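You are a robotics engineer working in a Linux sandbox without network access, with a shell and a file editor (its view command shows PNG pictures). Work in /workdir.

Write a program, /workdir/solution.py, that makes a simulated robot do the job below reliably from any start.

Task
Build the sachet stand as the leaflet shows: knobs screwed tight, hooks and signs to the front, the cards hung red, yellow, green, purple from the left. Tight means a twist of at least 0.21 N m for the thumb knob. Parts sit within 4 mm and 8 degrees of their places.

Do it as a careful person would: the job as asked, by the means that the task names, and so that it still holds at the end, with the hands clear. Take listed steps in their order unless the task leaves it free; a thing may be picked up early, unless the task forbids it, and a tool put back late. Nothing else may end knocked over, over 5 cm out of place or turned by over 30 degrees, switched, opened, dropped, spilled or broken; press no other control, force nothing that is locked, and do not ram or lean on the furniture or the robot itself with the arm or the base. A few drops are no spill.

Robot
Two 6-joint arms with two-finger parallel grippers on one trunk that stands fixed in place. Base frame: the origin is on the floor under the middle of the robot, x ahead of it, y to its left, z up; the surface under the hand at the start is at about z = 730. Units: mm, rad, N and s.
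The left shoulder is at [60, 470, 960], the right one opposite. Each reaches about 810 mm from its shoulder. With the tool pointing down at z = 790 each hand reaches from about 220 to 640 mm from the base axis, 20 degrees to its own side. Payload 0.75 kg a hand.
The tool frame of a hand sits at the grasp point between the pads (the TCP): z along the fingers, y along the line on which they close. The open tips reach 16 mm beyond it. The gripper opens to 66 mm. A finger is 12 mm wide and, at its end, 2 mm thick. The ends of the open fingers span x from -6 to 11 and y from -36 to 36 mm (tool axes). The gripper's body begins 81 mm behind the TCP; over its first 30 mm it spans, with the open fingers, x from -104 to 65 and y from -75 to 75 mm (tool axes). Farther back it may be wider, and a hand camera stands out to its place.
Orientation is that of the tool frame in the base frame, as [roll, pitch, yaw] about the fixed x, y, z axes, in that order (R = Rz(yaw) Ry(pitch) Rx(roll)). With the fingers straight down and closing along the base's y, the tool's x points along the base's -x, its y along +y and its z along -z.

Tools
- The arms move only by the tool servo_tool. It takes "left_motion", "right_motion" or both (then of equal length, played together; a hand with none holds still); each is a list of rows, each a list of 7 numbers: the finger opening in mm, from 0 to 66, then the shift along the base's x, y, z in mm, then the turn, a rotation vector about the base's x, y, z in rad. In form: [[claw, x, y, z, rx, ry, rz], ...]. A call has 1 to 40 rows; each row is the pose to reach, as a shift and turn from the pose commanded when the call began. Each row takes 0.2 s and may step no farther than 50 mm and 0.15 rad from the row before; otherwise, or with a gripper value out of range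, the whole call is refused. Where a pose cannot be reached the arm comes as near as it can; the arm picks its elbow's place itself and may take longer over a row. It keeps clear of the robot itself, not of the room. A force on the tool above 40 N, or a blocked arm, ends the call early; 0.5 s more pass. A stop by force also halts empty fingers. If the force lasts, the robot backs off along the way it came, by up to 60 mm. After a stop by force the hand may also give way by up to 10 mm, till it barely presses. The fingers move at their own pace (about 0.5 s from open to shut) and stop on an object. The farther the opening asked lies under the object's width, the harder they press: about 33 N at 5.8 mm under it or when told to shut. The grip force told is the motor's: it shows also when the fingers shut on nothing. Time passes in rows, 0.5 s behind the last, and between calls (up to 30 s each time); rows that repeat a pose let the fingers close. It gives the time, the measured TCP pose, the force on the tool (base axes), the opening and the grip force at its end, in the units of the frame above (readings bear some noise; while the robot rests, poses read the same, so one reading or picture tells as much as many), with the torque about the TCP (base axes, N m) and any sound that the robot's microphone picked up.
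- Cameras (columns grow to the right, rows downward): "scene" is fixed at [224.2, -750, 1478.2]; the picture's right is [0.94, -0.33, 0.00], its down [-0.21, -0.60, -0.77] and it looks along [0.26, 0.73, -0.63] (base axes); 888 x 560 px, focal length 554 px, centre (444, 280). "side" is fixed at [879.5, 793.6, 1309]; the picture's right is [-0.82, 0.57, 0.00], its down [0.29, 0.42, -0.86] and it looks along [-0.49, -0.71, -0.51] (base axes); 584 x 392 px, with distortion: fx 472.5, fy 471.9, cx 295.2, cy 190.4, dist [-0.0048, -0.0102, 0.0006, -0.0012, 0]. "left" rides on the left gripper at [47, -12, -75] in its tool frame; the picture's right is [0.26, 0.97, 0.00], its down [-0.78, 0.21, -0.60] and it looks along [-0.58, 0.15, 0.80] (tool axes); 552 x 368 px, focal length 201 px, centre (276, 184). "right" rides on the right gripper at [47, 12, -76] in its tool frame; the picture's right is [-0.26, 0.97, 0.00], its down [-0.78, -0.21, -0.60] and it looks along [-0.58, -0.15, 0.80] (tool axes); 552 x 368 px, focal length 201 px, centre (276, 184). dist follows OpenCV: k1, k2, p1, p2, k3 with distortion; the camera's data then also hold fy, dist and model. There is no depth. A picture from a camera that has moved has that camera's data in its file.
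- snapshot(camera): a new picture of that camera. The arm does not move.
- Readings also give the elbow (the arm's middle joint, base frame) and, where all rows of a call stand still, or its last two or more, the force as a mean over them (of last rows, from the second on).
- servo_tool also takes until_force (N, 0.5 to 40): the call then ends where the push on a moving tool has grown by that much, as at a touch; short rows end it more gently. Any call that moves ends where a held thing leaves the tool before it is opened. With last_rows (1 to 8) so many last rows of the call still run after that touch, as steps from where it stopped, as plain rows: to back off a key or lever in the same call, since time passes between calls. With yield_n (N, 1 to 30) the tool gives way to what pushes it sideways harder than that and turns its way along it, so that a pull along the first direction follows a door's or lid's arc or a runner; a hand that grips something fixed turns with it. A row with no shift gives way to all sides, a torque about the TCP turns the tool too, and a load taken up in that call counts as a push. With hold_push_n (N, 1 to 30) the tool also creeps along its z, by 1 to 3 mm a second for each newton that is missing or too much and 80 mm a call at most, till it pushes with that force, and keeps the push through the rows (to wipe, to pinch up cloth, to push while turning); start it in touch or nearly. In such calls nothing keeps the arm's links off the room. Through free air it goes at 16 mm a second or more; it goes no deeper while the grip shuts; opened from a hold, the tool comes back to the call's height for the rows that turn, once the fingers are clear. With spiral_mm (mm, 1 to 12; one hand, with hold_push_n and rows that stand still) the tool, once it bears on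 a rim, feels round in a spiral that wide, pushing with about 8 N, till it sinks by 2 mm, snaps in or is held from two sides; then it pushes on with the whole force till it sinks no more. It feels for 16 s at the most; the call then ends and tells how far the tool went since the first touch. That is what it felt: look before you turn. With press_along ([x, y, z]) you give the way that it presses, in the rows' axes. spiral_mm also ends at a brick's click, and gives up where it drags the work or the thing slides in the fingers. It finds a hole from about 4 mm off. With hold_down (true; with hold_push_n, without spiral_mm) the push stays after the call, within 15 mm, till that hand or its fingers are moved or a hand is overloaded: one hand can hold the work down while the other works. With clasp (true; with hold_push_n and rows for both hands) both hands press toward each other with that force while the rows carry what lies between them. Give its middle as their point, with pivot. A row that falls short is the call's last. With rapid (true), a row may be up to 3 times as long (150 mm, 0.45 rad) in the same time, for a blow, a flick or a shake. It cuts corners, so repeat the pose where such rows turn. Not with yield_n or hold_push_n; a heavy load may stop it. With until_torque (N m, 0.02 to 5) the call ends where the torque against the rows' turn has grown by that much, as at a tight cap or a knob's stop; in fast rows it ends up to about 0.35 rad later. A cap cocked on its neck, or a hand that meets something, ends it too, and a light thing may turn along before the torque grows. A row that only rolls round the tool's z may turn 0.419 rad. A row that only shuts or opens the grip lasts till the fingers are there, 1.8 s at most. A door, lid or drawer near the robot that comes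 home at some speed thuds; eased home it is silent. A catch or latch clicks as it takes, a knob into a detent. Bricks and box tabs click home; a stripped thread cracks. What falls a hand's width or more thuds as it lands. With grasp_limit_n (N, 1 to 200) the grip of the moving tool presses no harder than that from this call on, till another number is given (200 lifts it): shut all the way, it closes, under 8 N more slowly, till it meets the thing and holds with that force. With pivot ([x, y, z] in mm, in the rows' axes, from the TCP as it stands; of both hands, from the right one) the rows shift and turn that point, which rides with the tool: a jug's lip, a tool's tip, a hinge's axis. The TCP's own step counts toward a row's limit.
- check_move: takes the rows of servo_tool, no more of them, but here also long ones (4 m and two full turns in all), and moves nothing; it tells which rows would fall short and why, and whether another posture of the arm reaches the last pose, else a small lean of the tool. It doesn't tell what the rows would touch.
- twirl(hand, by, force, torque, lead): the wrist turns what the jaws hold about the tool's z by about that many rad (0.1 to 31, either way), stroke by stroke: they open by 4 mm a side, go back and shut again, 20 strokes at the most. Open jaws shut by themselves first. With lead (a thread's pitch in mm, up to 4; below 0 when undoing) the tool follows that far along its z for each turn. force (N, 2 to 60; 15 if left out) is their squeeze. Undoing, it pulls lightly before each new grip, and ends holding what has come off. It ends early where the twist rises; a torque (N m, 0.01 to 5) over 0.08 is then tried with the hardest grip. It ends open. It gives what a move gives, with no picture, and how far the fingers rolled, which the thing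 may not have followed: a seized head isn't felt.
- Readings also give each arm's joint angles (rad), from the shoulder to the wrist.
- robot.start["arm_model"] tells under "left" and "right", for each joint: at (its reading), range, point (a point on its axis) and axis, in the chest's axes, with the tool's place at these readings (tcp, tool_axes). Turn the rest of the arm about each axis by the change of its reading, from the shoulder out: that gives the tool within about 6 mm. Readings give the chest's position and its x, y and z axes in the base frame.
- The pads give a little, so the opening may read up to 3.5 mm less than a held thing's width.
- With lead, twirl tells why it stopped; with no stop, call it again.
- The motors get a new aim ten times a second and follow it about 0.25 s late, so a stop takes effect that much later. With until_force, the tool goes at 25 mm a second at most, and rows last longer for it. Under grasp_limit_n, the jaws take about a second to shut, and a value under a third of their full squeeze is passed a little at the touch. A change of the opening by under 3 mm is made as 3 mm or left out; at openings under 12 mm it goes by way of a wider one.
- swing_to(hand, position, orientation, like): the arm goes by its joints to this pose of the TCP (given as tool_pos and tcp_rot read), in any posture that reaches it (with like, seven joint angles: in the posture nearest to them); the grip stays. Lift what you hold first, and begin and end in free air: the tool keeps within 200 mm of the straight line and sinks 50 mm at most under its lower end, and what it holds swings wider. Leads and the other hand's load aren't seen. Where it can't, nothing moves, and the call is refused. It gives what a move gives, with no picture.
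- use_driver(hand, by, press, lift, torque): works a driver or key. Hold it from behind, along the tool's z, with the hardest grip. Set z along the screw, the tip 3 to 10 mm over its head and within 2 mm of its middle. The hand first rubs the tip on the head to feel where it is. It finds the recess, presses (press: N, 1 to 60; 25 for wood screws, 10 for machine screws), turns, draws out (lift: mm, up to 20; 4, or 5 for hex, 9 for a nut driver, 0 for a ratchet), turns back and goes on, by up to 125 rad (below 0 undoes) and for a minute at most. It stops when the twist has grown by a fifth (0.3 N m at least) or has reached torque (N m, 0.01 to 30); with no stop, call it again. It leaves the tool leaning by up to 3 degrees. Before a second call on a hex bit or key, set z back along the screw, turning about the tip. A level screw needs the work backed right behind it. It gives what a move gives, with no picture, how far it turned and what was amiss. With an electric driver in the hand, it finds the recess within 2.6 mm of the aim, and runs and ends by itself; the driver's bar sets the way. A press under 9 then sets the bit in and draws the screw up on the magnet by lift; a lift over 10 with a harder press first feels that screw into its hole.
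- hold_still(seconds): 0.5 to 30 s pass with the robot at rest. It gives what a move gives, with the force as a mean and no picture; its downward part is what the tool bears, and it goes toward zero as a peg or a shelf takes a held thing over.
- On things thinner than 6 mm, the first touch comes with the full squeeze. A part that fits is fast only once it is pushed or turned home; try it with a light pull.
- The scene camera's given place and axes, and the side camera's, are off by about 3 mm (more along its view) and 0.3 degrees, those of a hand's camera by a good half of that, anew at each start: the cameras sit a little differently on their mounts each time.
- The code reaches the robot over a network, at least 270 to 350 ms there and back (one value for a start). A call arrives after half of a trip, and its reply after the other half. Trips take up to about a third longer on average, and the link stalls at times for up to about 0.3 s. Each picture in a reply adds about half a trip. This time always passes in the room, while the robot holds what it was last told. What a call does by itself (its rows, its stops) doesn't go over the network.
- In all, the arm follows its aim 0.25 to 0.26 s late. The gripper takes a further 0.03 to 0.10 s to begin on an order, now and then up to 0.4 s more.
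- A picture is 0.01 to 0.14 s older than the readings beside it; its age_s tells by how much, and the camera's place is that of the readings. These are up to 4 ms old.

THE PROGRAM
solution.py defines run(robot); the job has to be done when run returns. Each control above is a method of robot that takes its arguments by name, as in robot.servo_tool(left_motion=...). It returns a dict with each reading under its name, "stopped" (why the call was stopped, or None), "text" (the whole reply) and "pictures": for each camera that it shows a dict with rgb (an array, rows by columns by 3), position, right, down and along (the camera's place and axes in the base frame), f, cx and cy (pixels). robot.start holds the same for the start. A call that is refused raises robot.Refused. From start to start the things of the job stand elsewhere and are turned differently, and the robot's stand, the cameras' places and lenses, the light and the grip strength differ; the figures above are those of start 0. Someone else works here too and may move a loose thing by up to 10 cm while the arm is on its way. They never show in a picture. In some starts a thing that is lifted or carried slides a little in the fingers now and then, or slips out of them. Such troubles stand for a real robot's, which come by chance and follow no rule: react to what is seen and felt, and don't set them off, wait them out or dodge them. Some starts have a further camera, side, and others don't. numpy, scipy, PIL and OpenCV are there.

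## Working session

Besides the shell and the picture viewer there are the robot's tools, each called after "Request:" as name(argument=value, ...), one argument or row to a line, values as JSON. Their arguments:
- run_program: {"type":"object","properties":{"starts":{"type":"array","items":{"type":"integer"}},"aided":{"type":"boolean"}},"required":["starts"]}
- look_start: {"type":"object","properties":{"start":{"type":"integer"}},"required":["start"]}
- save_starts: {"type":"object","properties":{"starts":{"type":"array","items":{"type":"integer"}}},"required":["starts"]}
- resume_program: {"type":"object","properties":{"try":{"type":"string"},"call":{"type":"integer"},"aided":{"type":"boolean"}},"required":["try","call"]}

Start 0 reads:
clock: 0.0
left_tool_pos: [261.7, 124.8, 1093.1]
left_tcp_rot: [3.131, -0.005, 3.14]
left_wrist_force: [0.5, 0.0, -0.2]
left_torque: [0.04, 0.02, 0.0]
left_finger_gap: 66.0
left_grasp_force: 0.0
left_joint angles: [1.042, 0.157, 0.0, 1.26, 0.0, 1.735, 1.04]
left_elbow: [113.0, 379.0, 1247.1]
right_tool_pos: [344.8, -79.6, 1000.1]
right_tcp_rot: [-3.131, -0.007, -3.14]
right_wrist_force: [-0.4, -1.3, -1.5]
right_torque: [0.03, -0.05, 0.0]
right_finger_gap: 66.0
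right_grasp_force: 0.1
right_joint angles: [0.941, 0.457, 0.0, 1.124, 0.0, 1.574, 0.939]
right_elbow: [170.0, -319.9, 1203.1]
chest position: [-0.1, 0.2, 960.2]
chest axes: [[1.0, 0.0, 0.0], [0.0, 1.0, 0.0], [0.0, 0.0, 1.0]]
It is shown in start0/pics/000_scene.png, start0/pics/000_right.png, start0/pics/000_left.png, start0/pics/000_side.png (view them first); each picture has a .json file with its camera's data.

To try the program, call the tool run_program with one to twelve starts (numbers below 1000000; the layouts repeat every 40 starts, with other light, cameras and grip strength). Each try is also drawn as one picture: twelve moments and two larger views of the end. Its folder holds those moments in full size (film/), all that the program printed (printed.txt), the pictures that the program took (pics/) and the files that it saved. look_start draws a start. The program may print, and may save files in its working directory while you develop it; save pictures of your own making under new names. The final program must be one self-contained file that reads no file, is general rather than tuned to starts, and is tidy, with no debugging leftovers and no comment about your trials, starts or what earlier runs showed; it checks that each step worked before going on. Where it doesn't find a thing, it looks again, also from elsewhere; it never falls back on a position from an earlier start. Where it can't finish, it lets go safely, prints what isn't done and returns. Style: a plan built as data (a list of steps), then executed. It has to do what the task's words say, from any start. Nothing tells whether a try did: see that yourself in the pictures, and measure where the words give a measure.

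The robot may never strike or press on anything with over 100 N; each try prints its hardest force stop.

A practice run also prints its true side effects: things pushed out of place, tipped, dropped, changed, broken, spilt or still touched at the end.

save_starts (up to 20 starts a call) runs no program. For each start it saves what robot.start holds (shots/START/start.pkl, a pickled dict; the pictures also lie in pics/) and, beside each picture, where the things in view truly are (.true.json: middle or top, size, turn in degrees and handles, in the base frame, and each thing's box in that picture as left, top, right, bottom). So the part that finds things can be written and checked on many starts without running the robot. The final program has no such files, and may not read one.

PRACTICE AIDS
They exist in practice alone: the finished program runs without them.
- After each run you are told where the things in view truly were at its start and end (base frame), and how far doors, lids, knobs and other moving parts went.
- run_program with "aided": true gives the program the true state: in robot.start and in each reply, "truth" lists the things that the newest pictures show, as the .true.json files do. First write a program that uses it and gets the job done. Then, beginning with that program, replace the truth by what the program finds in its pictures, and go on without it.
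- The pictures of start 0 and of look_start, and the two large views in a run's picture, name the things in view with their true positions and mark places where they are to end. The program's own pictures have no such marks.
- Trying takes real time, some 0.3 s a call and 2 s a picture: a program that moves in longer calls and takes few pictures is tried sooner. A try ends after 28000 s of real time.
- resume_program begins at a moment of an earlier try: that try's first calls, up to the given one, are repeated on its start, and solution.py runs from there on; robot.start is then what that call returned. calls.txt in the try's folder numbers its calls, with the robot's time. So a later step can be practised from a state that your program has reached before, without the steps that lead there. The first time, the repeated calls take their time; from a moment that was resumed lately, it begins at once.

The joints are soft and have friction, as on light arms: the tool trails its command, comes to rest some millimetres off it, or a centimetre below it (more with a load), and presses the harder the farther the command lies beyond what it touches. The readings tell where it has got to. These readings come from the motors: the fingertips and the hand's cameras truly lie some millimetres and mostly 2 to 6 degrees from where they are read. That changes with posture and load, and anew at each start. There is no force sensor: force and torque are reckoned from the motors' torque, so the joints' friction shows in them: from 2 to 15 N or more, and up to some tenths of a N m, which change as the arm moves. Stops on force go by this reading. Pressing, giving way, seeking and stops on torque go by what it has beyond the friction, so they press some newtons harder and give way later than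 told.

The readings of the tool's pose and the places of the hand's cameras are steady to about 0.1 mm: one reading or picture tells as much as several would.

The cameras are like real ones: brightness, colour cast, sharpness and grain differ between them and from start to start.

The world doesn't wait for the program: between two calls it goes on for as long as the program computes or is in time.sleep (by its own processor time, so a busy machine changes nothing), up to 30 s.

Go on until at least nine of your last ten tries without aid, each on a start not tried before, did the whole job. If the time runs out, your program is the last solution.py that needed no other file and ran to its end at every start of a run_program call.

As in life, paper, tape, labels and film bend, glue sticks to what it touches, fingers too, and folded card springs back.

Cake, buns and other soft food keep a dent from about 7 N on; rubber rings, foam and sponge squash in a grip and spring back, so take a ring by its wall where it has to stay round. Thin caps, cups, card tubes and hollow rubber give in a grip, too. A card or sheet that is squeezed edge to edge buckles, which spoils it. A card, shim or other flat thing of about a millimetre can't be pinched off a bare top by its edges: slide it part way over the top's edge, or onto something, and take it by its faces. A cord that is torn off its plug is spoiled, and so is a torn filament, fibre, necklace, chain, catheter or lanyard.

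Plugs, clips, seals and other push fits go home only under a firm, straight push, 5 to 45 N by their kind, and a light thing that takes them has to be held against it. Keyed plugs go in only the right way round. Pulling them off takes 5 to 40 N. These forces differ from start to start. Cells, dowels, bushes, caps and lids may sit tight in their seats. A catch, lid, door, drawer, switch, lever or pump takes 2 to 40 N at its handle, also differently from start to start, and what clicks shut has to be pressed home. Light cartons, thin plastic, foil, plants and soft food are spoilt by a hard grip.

```bash
cd /workdir; ls -laR . | head -50; cat start0/pics/*.json; nproc; free -g; python3 --version; pip list 2>/dev/null | head -60
```

```text
.:
total 16
drwxr-xr-x  4 agent agent 4096 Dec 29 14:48 .
drwxr-xr-x 22 root  root  4096 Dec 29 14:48 ..
drwxr-xr-x  2 agent agent 4096 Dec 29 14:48 pics
drwxr-xr-x  3 agent agent 4096 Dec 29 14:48 start0

./pics:
total 8
drwxr-xr-x 2 agent agent 4096 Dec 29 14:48 .
drwxr-xr-x 4 agent agent 4096 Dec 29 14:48 ..

./start0:
total 12
drwxr-xr-x 3 agent agent 4096 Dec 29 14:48 .
drwxr-xr-x 4 agent agent 4096 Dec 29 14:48 ..
drwxr-xr-x 2 agent agent 4096 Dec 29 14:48 pics

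./start0/pics:
total 1592
drwxr-xr-x 2 agent agent   4096 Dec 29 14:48 .
drwxr-xr-x 3 agent agent   4096 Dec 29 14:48 ..
-rw-r--r-- 1 agent agent    196 Jan  1  1970 000_left.json
-rw-r--r-- 1 agent agent 277420 Jan  1  1970 000_left.png
-rw-r--r-- 1 agent agent    198 Jan  1  1970 000_right.json
-rw-r--r-- 1 agent agent 286458 Jan  1  1970 000_right.png
-rw-r--r-- 1 agent agent    196 Jan  1  1970 000_scene.json
-rw-r--r-- 1 agent agent 746138 Jan  1  1970 000_scene.png
-rw-r--r-- 1 agent agent    274 Jan  1  1970 000_side.json
-rw-r--r-- 1 agent agent 290512 Jan  1  1970 000_side.png
{"position": [216.1, 110.0, 1170.1], "right": [-0.2535, 0.9673, 0.0125], "down": [0.7799, 0.1967, 0.5941], "along": [0.5722, 0.1603, -0.8043], "f": 200.8, "cx": 276.0, "cy": 184.0, "age_s": 0.031}{"position": [298.8, -65.3, 1076.8], "right": [0.2554, 0.9668, -0.0109], "down": [0.7807, -0.1996, 0.5921], "along": [0.5703, -0.1597, -0.8057], "f": 200.8, "cx": 276.0, "cy": 184.0, "age_s": 0.039}{"position": [224.2, -750.0, 1478.2], "right": [0.9427, -0.3336, 0.0], "down": [-0.2112, -0.5967, -0.7742], "along": [0.2582, 0.7298, -0.633], "f": 553.5, "cx": 444.0, "cy": 280.0, "age_s": 0.045}{"position": [879.5, 793.6, 1309.0], "right": [-0.8211, 0.5708, 0.0], "down": [0.2894, 0.4162, -0.862], "along": [-0.492, -0.7078, -0.5069], "f": 472.5, "cx": 295.2, "cy": 190.4, "fy": 471.9, "dist": [-0.0048, -0.0102, 0.0006, -0.0012, 0], "model": "radial", "age_s": 0.049}2
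               total        used        free      shared  buff/cache   available
Mem:               3           0           3           0           0           3
Swap:              0           0           0
Python 3.13.15
```

View /workdir/start0/pics/000_scene.png

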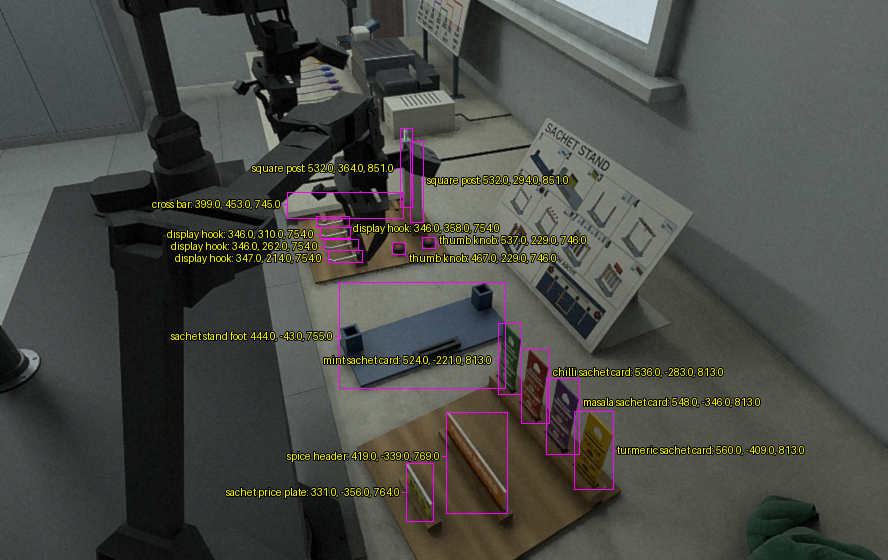

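View /workdir/start0/pics/000_right.png

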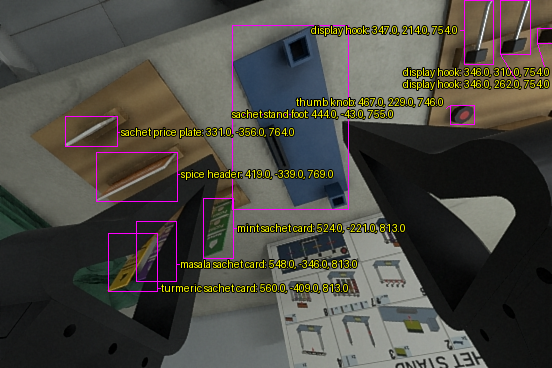

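View /workdir/start0/pics/000_left.png

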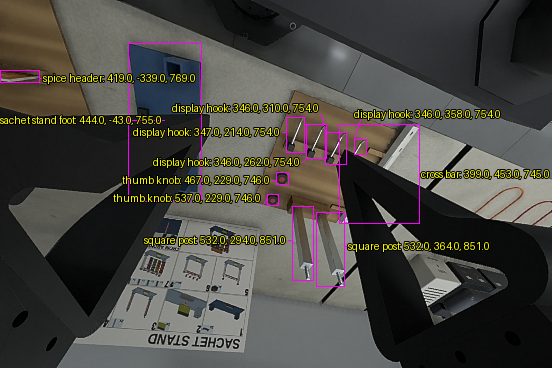

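View /workdir/start0/pics/000_side.png

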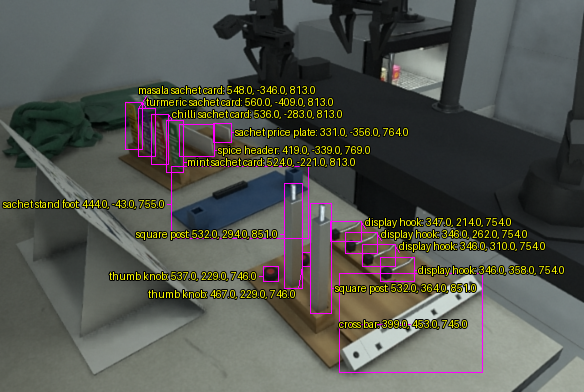

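Request:
save_starts(
  starts=[0,1,2,3,4,5,6,7,8,9,10,11,12,13,14,15,16,17,18,19],
)

```text
shots/0: start.pkl, pics/000_scene.true.json, pics/000_right.true.json, pics/000_left.true.json, pics/000_side.true.json
shots/1: start.pkl, pics/000_scene.true.json, pics/000_right.true.json, pics/000_left.true.json, pics/000_side.true.json
shots/2: start.pkl, pics/000_scene.true.json, pics/000_right.true.json, pics/000_left.true.json, pics/000_side.true.json
shots/3: start.pkl, pics/000_scene.true.json, pics/000_right.true.json, pics/000_left.true.json, pics/000_side.true.json
shots/4: start.pkl, pics/000_scene.true.json, pics/000_right.true.json, pics/000_left.true.json, pics/000_side.true.json
shots/5: start.pkl, pics/000_scene.true.json, pics/000_right.true.json, pics/000_left.true.json, pics/000_side.true.json
shots/6: start.pkl, pics/000_scene.true.json, pics/000_right.true.json, pics/000_left.true.json, pics/000_side.true.json
shots/7: start.pkl, pics/000_scene.true.json, pics/000_right.true.json, pics/000_left.true.json, pics/000_side.true.json
shots/8: start.pkl, pics/000_scene.true.json, pics/000_right.true.json, pics/000_left.true.json, pics/000_side.true.json
shots/9: start.pkl, pics/000_scene.true.json, pics/000_right.true.json, pics/000_left.true.json, pics/000_side.true.json
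shots/10: start.pkl, pics/000_scene.true.json, pics/000_right.true.json, pics/000_left.true.json, pics/000_side.true.json
shots/11: start.pkl, pics/000_scene.true.json, pics/000_right.true.json, pics/000_left.true.json, pics/000_side.true.json
shots/12: start.pkl, pics/000_scene.true.json, pics/000_right.true.json, pics/000_left.true.json, pics/000_side.true.json
shots/13: start.pkl, pics/000_scene.true.json, pics/000_right.true.json, pics/000_left.true.json, pics/000_side.true.json
shots/14: start.pkl, pics/000_scene.true.json, pics/000_right.true.json, pics/000_left.true.json, pics/000_side.true.json
shots/15: start.pkl, pics/000_scene.true.json, pics/000_right.true.json, pics/000_left.true.json, pics/000_side.true.json
shots/16: start.pkl, pics/000_scene.true.json, pics/000_right.true.json, pics/000_left.true.json, pics/000_side.true.json
shots/17: start.pkl, pics/000_scene.true.json, pics/000_right.true.json, pics/000_left.true.json, pics/000_side.true.json
shots/18: start.pkl, pics/000_scene.true.json, pics/000_right.true.json, pics/000_left.true.json, pics/000_side.true.json
shots/19: start.pkl, pics/000_scene.true.json, pics/000_right.true.json, pics/000_left.true.json, pics/000_side.true.json
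```

Request:
look_start(
  start=1,
)

```text
clock: 0.0
left_tool_pos: [304.4, 181.1, 1070.4]
left_tcp_rot: [3.135, -0.007, 3.14]
left_wrist_force: [1.2, -0.1, 0.0]
left_torque: [-0.01, -0.01, 0.0]
left_finger_gap: 66.1
left_grasp_force: 0.0
left_joint angles: [0.867, 0.072, 0.0, 1.449, 0.002, 1.632, 0.866]
left_elbow: [111.9, 407.9, 1255.1]
right_tool_pos: [286.8, -45.2, 1044.1]
right_tcp_rot: [-3.131, -0.005, -3.14]
right_wrist_force: [-0.3, -0.5, -0.5]
right_torque: [0.03, -0.01, -0.01]
right_finger_gap: 66.1
right_grasp_force: 0.0
right_joint angles: [1.08, 0.461, 0.0, 0.97, 0.002, 1.721, 1.077]
right_elbow: [147.9, -304.9, 1201.8]
chest position: [0.1, -0.0, 960.1]
chest axes: [[1.0, 0.0, 0.0], [0.0, 1.0, 0.0], [0.0, 0.0, 1.0]]
pictures: runs/002_start1/pics/000_scene.png, runs/002_start1/pics/000_right.png, runs/002_start1/pics/000_left.png, runs/002_start1/pics/000_side.png
```

```bash
cd /workdir; ls shots/0 shots/0/pics; cat shots/0/pics/000_scene.true.json; echo; cat shots/0/pics/000_left.true.json; echo; python3 -c "
import pickle,numpy as np
s=pickle.load(open('shots/0/start.pkl','rb'))
for k,v in s.items():
    if k=='pictures':
        for c,p in v.items(): print(c,{a:(b.shape if hasattr(b,'shape') and a=='rgb' else b) for a,b in p.items()})
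    else: print(k,':',v)
"; python3 -c "import cv2,scipy,numpy,PIL;print(cv2.__version__,scipy.__version__,numpy.__version__,PIL.__version__)"; python3 -c "import matplotlib"; which gcc g++ cc
```

```text
shots/0:
pics
start.pkl

shots/0/pics:
000_left.json
000_left.png
000_left.true.json
000_right.json
000_right.png
000_right.true.json
000_scene.json
000_scene.png
000_scene.true.json
000_side.json
000_side.png
000_side.true.json
{"time_s": 0.0, "things": [{"name": "sachet stand foot", "centre": [444.0, -43.0, 755.0], "size": [304.0, 124.0, 50.0], "yaw": 6.0, "tilt": 0, "foot_top_z": [730.0, 780.0], "box": [339, 282, 505, 388]}, {"name": "sachet price plate", "centre": [331.0, -356.0, 764.0], "size": [70.0, 4.0, 52.0], "yaw": -79.0, "tilt": 0, "foot_top_z": [738.0, 790.0], "box": [406, 463, 433, 521]}, {"name": "cross bar", "centre": [399.0, 453.0, 745.0], "size": [298.0, 34.0, 14.0], "yaw": -180.0, "tilt": 32, "foot_top_z": [730.0, 760.0], "box": [287, 192, 403, 218]}, {"name": "square post", "centre": [532.0, 364.0, 851.0], "size": [20.0, 20.0, 226.0], "yaw": -90.0, "tilt": 0, "foot_top_z": [738.0, 964.0], "box": [400, 128, 412, 207]}, {"name": "square post", "centre": [532.0, 294.0, 851.0], "size": [20.0, 20.0, 226.0], "yaw": -90.0, "tilt": 0, "foot_top_z": [738.0, 964.0], "box": [410, 141, 423, 222]}, {"name": "display hook", "centre": [346.0, 358.0, 754.0], "size": [15.0, 76.0, 30.0], "yaw": -90.0, "tilt": 3, "foot_top_z": [738.0, 771.0], "box": [316, 216, 349, 227]}, {"name": "display hook", "centre": [346.0, 310.0, 754.0], "size": [15.0, 76.0, 30.0], "yaw": -90.0, "tilt": 3, "foot_top_z": [738.0, 771.0], "box": [320, 227, 350, 238]}, {"name": "display hook", "centre": [346.0, 262.0, 754.0], "size": [15.0, 76.0, 30.0], "yaw": -90.0, "tilt": 3, "foot_top_z": [738.0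, 771.0], "box": [324, 239, 358, 250]}, {"name": "display hook", "centre": [347.0, 214.0, 754.0], "size": [15.0, 76.0, 30.0], "yaw": -90.0, "tilt": 3, "foot_top_z": [738.0, 771.0], "box": [328, 250, 362, 262]}, {"name": "spice header", "centre": [419.0, -339.0, 769.0], "size": [150.0, 4.0, 62.0], "yaw": -79.0, "tilt": 0, "foot_top_z": [738.0, 800.0], "box": [446, 412, 507, 513]}, {"name": "chilli sachet card", "centre": [536.0, -283.0, 813.0], "size": [42.0, 9.0, 150.0], "yaw": -79.0, "tilt": 0, "foot_top_z": [738.0, 888.0], "box": [521, 349, 549, 423]}, {"name": "turmeric sachet card", "centre": [560.0, -409.0, 813.0], "size": [42.0, 9.0, 150.0], "yaw": -79.0, "tilt": 0, "foot_top_z": [738.0, 888.0], "box": [574, 411, 613, 489]}, {"name": "mint sachet card", "centre": [524.0, -221.0, 813.0], "size": [42.0, 9.0, 150.0], "yaw": -79.0, "tilt": 0, "foot_top_z": [738.0, 888.0], "box": [498, 323, 521, 394]}, {"name": "masala sachet card", "centre": [548.0, -346.0, 813.0], "size": [42.0, 9.0, 150.0], "yaw": -79.0, "tilt": 0, "foot_top_z": [738.0, 888.0], "box": [546, 378, 579, 454]}, {"name": "thumb knob", "centre": [537.0, 229.0, 746.0], "size": [30.0, 30.0, 16.0], "yaw": -90.0, "tilt": 0, "foot_top_z": [738.0, 754.0], "box": [422, 237, 435, 248]}, {"name": "thumb knob", "centre": [467.0, 229.0, 746.0], "size": [30.0, 30.0, 16.0], "yaw": -90.0, "tilt": 0, "foot_top_z": [738.0, 754.0], "box": [392, 242, 405, 254]}]}
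{"time_s": 0.0, "things": [{"name": "sachet stand foot", "centre": [444.0, -43.0, 755.0], "size": [304.0, 124.0, 50.0], "yaw": 6.0, "tilt": 0, "foot_top_z": [730.0, 780.0], "box": [128, 43, 201, 201]}, {"name": "sachet price plate", "centre": [331.0, -356.0, 764.0], "size": [70.0, 4.0, 52.0], "yaw": -79.0, "tilt": 0, "foot_top_z": [738.0, 790.0]}, {"name": "cross bar", "centre": [399.0, 453.0, 745.0], "size": [298.0, 34.0, 14.0], "yaw": -180.0, "tilt": 32, "foot_top_z": [730.0, 760.0], "box": [339, 124, 419, 223]}, {"name": "square post", "centre": [532.0, 364.0, 851.0], "size": [20.0, 20.0, 226.0], "yaw": -90.0, "tilt": 0, "foot_top_z": [738.0, 964.0], "box": [316, 212, 344, 286]}, {"name": "square post", "centre": [532.0, 294.0, 851.0], "size": [20.0, 20.0, 226.0], "yaw": -90.0, "tilt": 0, "foot_top_z": [738.0, 964.0], "box": [292, 206, 313, 280]}, {"name": "display hook", "centre": [346.0, 358.0, 754.0], "size": [15.0, 76.0, 30.0], "yaw": -90.0, "tilt": 3, "foot_top_z": [738.0, 771.0], "box": [354, 139, 366, 154]}, {"name": "display hook", "centre": [346.0, 310.0, 754.0], "size": [15.0, 76.0, 30.0], "yaw": -90.0, "tilt": 3, "foot_top_z": [738.0, 771.0], "box": [325, 132, 346, 164]}, {"name": "display hook", "centre": [346.0, 262.0, 754.0], "size": [15.0, 76.0, 30.0], "yaw": -90.0, "tilt": 3, "foot_top_z": [738.0, 771.0], "box": [306, 124, 326, 158]}, {"name": "display hook", "centre": [347.0, 214.0, 754.0], "size": [15.0, 76.0, 30.0], "yaw": -90.0, "tilt": 3, "foot_top_z": [738.0, 771.0], "box": [286, 117, 304, 152]}, {"name": "spice header", "centre": [419.0, -339.0, 769.0], "size": [150.0, 4.0, 62.0], "yaw": -79.0, "tilt": 0, "foot_top_z": [738.0, 800.0], "box": [0, 70, 39, 82]}, {"name": "chilli sachet card", "centre": [536.0, -283.0, 813.0], "size": [42.0, 9.0, 150.0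], "yaw": -79.0, "tilt": 0, "foot_top_z": [738.0, 888.0]}, {"name": "turmeric sachet card", "centre": [560.0, -409.0, 813.0], "size": [42.0, 9.0, 150.0], "yaw": -79.0, "tilt": 0, "foot_top_z": [738.0, 888.0]}, {"name": "mint sachet card", "centre": [524.0, -221.0, 813.0], "size": [42.0, 9.0, 150.0], "yaw": -79.0, "tilt": 0, "foot_top_z": [738.0, 888.0]}, {"name": "masala sachet card", "centre": [548.0, -346.0, 813.0], "size": [42.0, 9.0, 150.0], "yaw": -79.0, "tilt": 0, "foot_top_z": [738.0, 888.0]}, {"name": "thumb knob", "centre": [537.0, 229.0, 746.0], "size": [30.0, 30.0, 16.0], "yaw": -90.0, "tilt": 0, "foot_top_z": [738.0, 754.0], "box": [267, 194, 278, 205]}, {"name": "thumb knob", "centre": [467.0, 229.0, 746.0], "size": [30.0, 30.0, 16.0], "yaw": -90.0, "tilt": 0, "foot_top_z": [738.0, 754.0], "box": [276, 172, 288, 184]}]}
stopped : None
text : clock: 0.0
left_tool_pos: [261.7, 124.8, 1093.1]
left_tcp_rot: [3.131, -0.005, 3.14]
left_wrist_force: [0.5, 0.0, -0.2]
left_torque: [0.04, 0.02, 0.0]
left_finger_gap: 66.0
left_grasp_force: 0.0
left_joint angles: [1.042, 0.157, 0.0, 1.26, 0.0, 1.735, 1.04]
left_elbow: [113.0, 379.0, 1247.1]
right_tool_pos: [344.8, -79.6, 1000.1]
right_tcp_rot: [-3.131, -0.007, -3.14]
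right_wrist_force: [-0.4, -1.3, -1.5]
right_torque: [0.03, -0.05, 0.0]
right_finger_gap: 66.0
right_grasp_force: 0.1
right_joint angles: [0.941, 0.457, 0.0, 1.124, 0.0, 1.574, 0.939]
right_elbow: [170.0, -319.9, 1203.1]
chest position: [-0.1, 0.2, 960.2]
chest axes: [[1.0, 0.0, 0.0], [0.0, 1.0, 0.0], [0.0, 0.0, 1.0]]
clock : 0.0
left_tool_pos : [261.7, 124.8, 1093.1]
left_tcp_rot : [3.131, -0.005, 3.14]
left_wrist_force : [0.5, 0.0, -0.2]
left_torque : [0.04, 0.02, 0.0]
left_finger_gap : 66.0
left_grasp_force : 0.0
left_joint angles : [1.042, 0.157, 0.0, 1.26, 0.0, 1.735, 1.04]
left_elbow : [113.0, 379.0, 1247.1]
right_tool_pos : [344.8, -79.6, 1000.1]
right_tcp_rot : [-3.131, -0.007, -3.14]
right_wrist_force : [-0.4, -1.3, -1.5]
right_torque : [0.03, -0.05, 0.0]
right_finger_gap : 66.0
right_grasp_force : 0.1
right_joint angles : [0.941, 0.457, 0.0, 1.124, 0.0, 1.574, 0.939]
right_elbow : [170.0, -319.9, 1203.1]
chest position : [-0.1, 0.2, 960.2]
chest axes : [[1.0, 0.0, 0.0], [0.0, 1.0, 0.0], [0.0, 0.0, 1.0]]
scene {'position': array([ 224.2, -750. , 1478.2]), 'right': array([ 0.9427, -0.3336,  0.    ]), 'down': array([-0.2112, -0.5967, -0.7742]), 'along': array([ 0.2582,  0.7298, -0.633 ]), 'f': 553.5, 'cx': 444.0, 'cy': 280.0, 'age_s': 0.045, 'rgb': (560, 888, 3)}
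right {'position': array([ 298.8,  -65.3, 1076.8]), 'right': array([ 0.2554,  0.9668, -0.0109]), 'down': array([ 0.7807, -0.1996,  0.5921]), 'along': array([ 0.5703, -0.1597, -0.8057]), 'f': 200.8, 'cx': 276.0, 'cy': 184.0, 'age_s': 0.039, 'rgb': (368, 552, 3)}
left {'position': array([ 216.1,  110. , 1170.1]), 'right': array([-0.2535,  0.9673,  0.0125]), 'down': array([0.7799, 0.1967, 0.5941]), 'along': array([ 0.5722,  0.1603, -0.8043]), 'f': 200.8, 'cx': 276.0, 'cy': 184.0, 'age_s': 0.031, 'rgb': (368, 552, 3)}
side {'position': array([ 879.5,  793.6, 1309. ]), 'right': array([-0.8211,  0.5708,  0.    ]), 'down': array([ 0.2894,  0.4162, -0.862 ]), 'along': array([-0.492 , -0.7078, -0.5069]), 'f': 472.5, 'cx': 295.2, 'cy': 190.4, 'fy': 471.9, 'dist': array([-0.0048, -0.0102,  0.0006, -0.0012,  0.    ]), 'model': 'radial', 'age_s': 0.049, 'rgb': (392, 584, 3)}
arm_model : {'left': {'at': [1.04249, 0.15673, 0.0, 1.261, -0.00017, 1.73556, 1.04022], 'range': [[-3.05433, 3.05433], [-1.81514, 1.22173], [0.0, 0.0], [0.03491, 3.10669], [-3.05433, 3.05433], [-1.8326, 2.19911], [-3.05433, 3.05433]], 'point': [[60.0, 470.0, -48.1], [60.0, 470.0, 0.0], [60.0, 470.0, 0.0], [113.2, 378.8, 287.0], [212.9, 208.1, 317.5], [262.7, 122.7, 332.8], [262.1, 123.8, 228.1]], 'axis': [[0.0, 0.0, -1.0], [0.8637, 0.5041, 0.0], [0.0, 0.0, 0.0], [0.8637, 0.5041, 0.0], [-0.4982, 0.8535, -0.1526], [0.8636, 0.5041, 0.0002], [0.0057, -0.0101, 0.9999]], 'slides': [False, False, False, False, False, False, False], 'tcp': [261.6, 124.7, 133.1], 'tool_axes': [[-1.0, 0.0014, 0.0049], [0.0015, 0.9999, 0.0101], [-0.0049, 0.0101, -0.9999]]}, 'right': {'at': [0.94073, 0.45763, 0.0, 1.12312, 0.00017, 1.57359, 0.93829], 'range': [[-3.05433, 3.05433], [-1.81514, 1.22173], [0.0, 0.0], [0.03491, 3.10669], [-3.05433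, 3.05433], [-1.8326, 2.19911], [-3.05433, 3.05433]], 'point': [[60.0, -470.0, -48.1], [60.0, -470.0, 0.0], [60.0, -470.0, 0.0], [169.6, -319.8, 242.8], [287.4, -158.2, 240.9], [346.3, -77.4, 239.9], [345.5, -78.4, 135.1]], 'axis': [[0.0, 0.0, 1.0], [-0.808, 0.5892, 0.0], [0.0, 0.0, 0.0], [-0.808, 0.5892, 0.0], [0.5892, 0.808, -0.0099], [-0.808, 0.5892, 0.0002], [-0.0076, -0.0102, -0.9999]], 'slides': [False, False, False, False, False, False, False], 'tcp': [344.9, -79.4, 40.1], 'tool_axes': [[-1.0, -0.0017, 0.0068], [-0.0018, 0.9999, -0.0101], [-0.0068, -0.0102, -0.9999]]}}
4.12.0 1.16.1 2.3.5 12.3.0Traceback (most recent call last):
  File "<string>", line 1, in <module>
    import matplotlib
ModuleNotFoundError: No module named 'matplotlib'
which: no gcc in (/usr/local/sbin:/usr/local/bin:/usr/sbin:/usr/bin:/sbin:/bin)
which: no g++ in (/usr/local/sbin:/usr/local/bin:/usr/sbin:/usr/bin:/sbin:/bin)
which: no cc in (/usr/local/sbin:/usr/local/bin:/usr/sbin:/usr/bin:/sbin:/bin)
```

View /workdir/runs/002_start1/pics/000_scene.png

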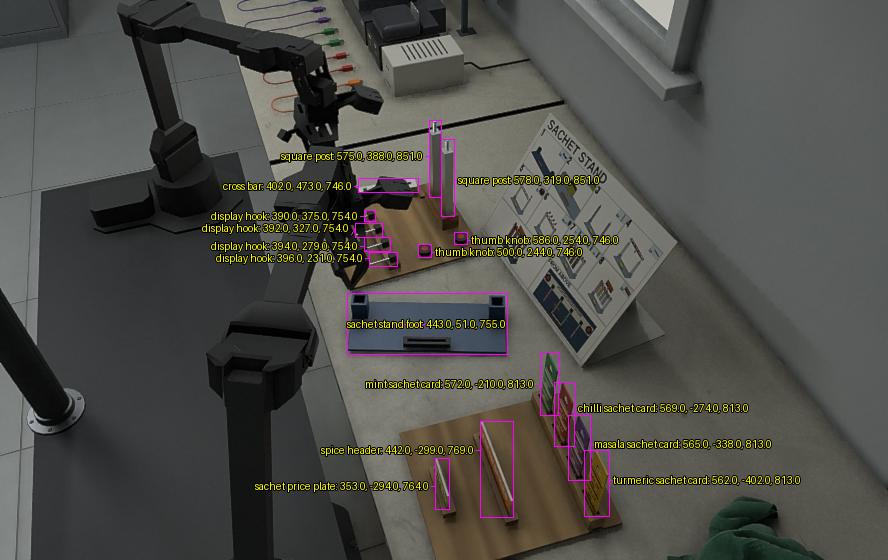

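Request:
save_starts(
  starts=[20,21,22,23,24,25,26,27,28,29,30,31,32,33,34,35,36,37,38,39],
)

```text
shots/20: start.pkl, pics/000_scene.true.json, pics/000_right.true.json, pics/000_left.true.json, pics/000_side.true.json
shots/21: start.pkl, pics/000_scene.true.json, pics/000_right.true.json, pics/000_left.true.json, pics/000_side.true.json
shots/22: start.pkl, pics/000_scene.true.json, pics/000_right.true.json, pics/000_left.true.json, pics/000_side.true.json
shots/23: start.pkl, pics/000_scene.true.json, pics/000_right.true.json, pics/000_left.true.json, pics/000_side.true.json
shots/24: start.pkl, pics/000_scene.true.json, pics/000_right.true.json, pics/000_left.true.json, pics/000_side.true.json
shots/25: start.pkl, pics/000_scene.true.json, pics/000_right.true.json, pics/000_left.true.json, pics/000_side.true.json
shots/26: start.pkl, pics/000_scene.true.json, pics/000_right.true.json, pics/000_left.true.json, pics/000_side.true.json
shots/27: start.pkl, pics/000_scene.true.json, pics/000_right.true.json, pics/000_left.true.json, pics/000_side.true.json
shots/28: start.pkl, pics/000_scene.true.json, pics/000_right.true.json, pics/000_left.true.json, pics/000_side.true.json
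shots/29: start.pkl, pics/000_scene.true.json, pics/000_right.true.json, pics/000_left.true.json, pics/000_side.true.json
shots/30: start.pkl, pics/000_scene.true.json, pics/000_right.true.json, pics/000_left.true.json, pics/000_side.true.json
shots/31: start.pkl, pics/000_scene.true.json, pics/000_right.true.json, pics/000_left.true.json, pics/000_side.true.json
shots/32: start.pkl, pics/000_scene.true.json, pics/000_right.true.json, pics/000_left.true.json, pics/000_side.true.json
shots/33: start.pkl, pics/000_scene.true.json, pics/000_right.true.json, pics/000_left.true.json, pics/000_side.true.json
shots/34: start.pkl, pics/000_scene.true.json, pics/000_right.true.json, pics/000_left.true.json, pics/000_side.true.json
shots/35: start.pkl, pics/000_scene.true.json, pics/000_right.true.json, pics/000_left.true.json, pics/000_side.true.json
shots/36: start.pkl, pics/000_scene.true.json, pics/000_right.true.json, pics/000_left.true.json, pics/000_side.true.json
shots/37: start.pkl, pics/000_scene.true.json, pics/000_right.true.json, pics/000_left.true.json, pics/000_side.true.json
shots/38: start.pkl, pics/000_scene.true.json, pics/000_right.true.json, pics/000_left.true.json, pics/000_side.true.json
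shots/39: start.pkl, pics/000_scene.true.json, pics/000_right.true.json, pics/000_left.true.json, pics/000_side.true.json
```

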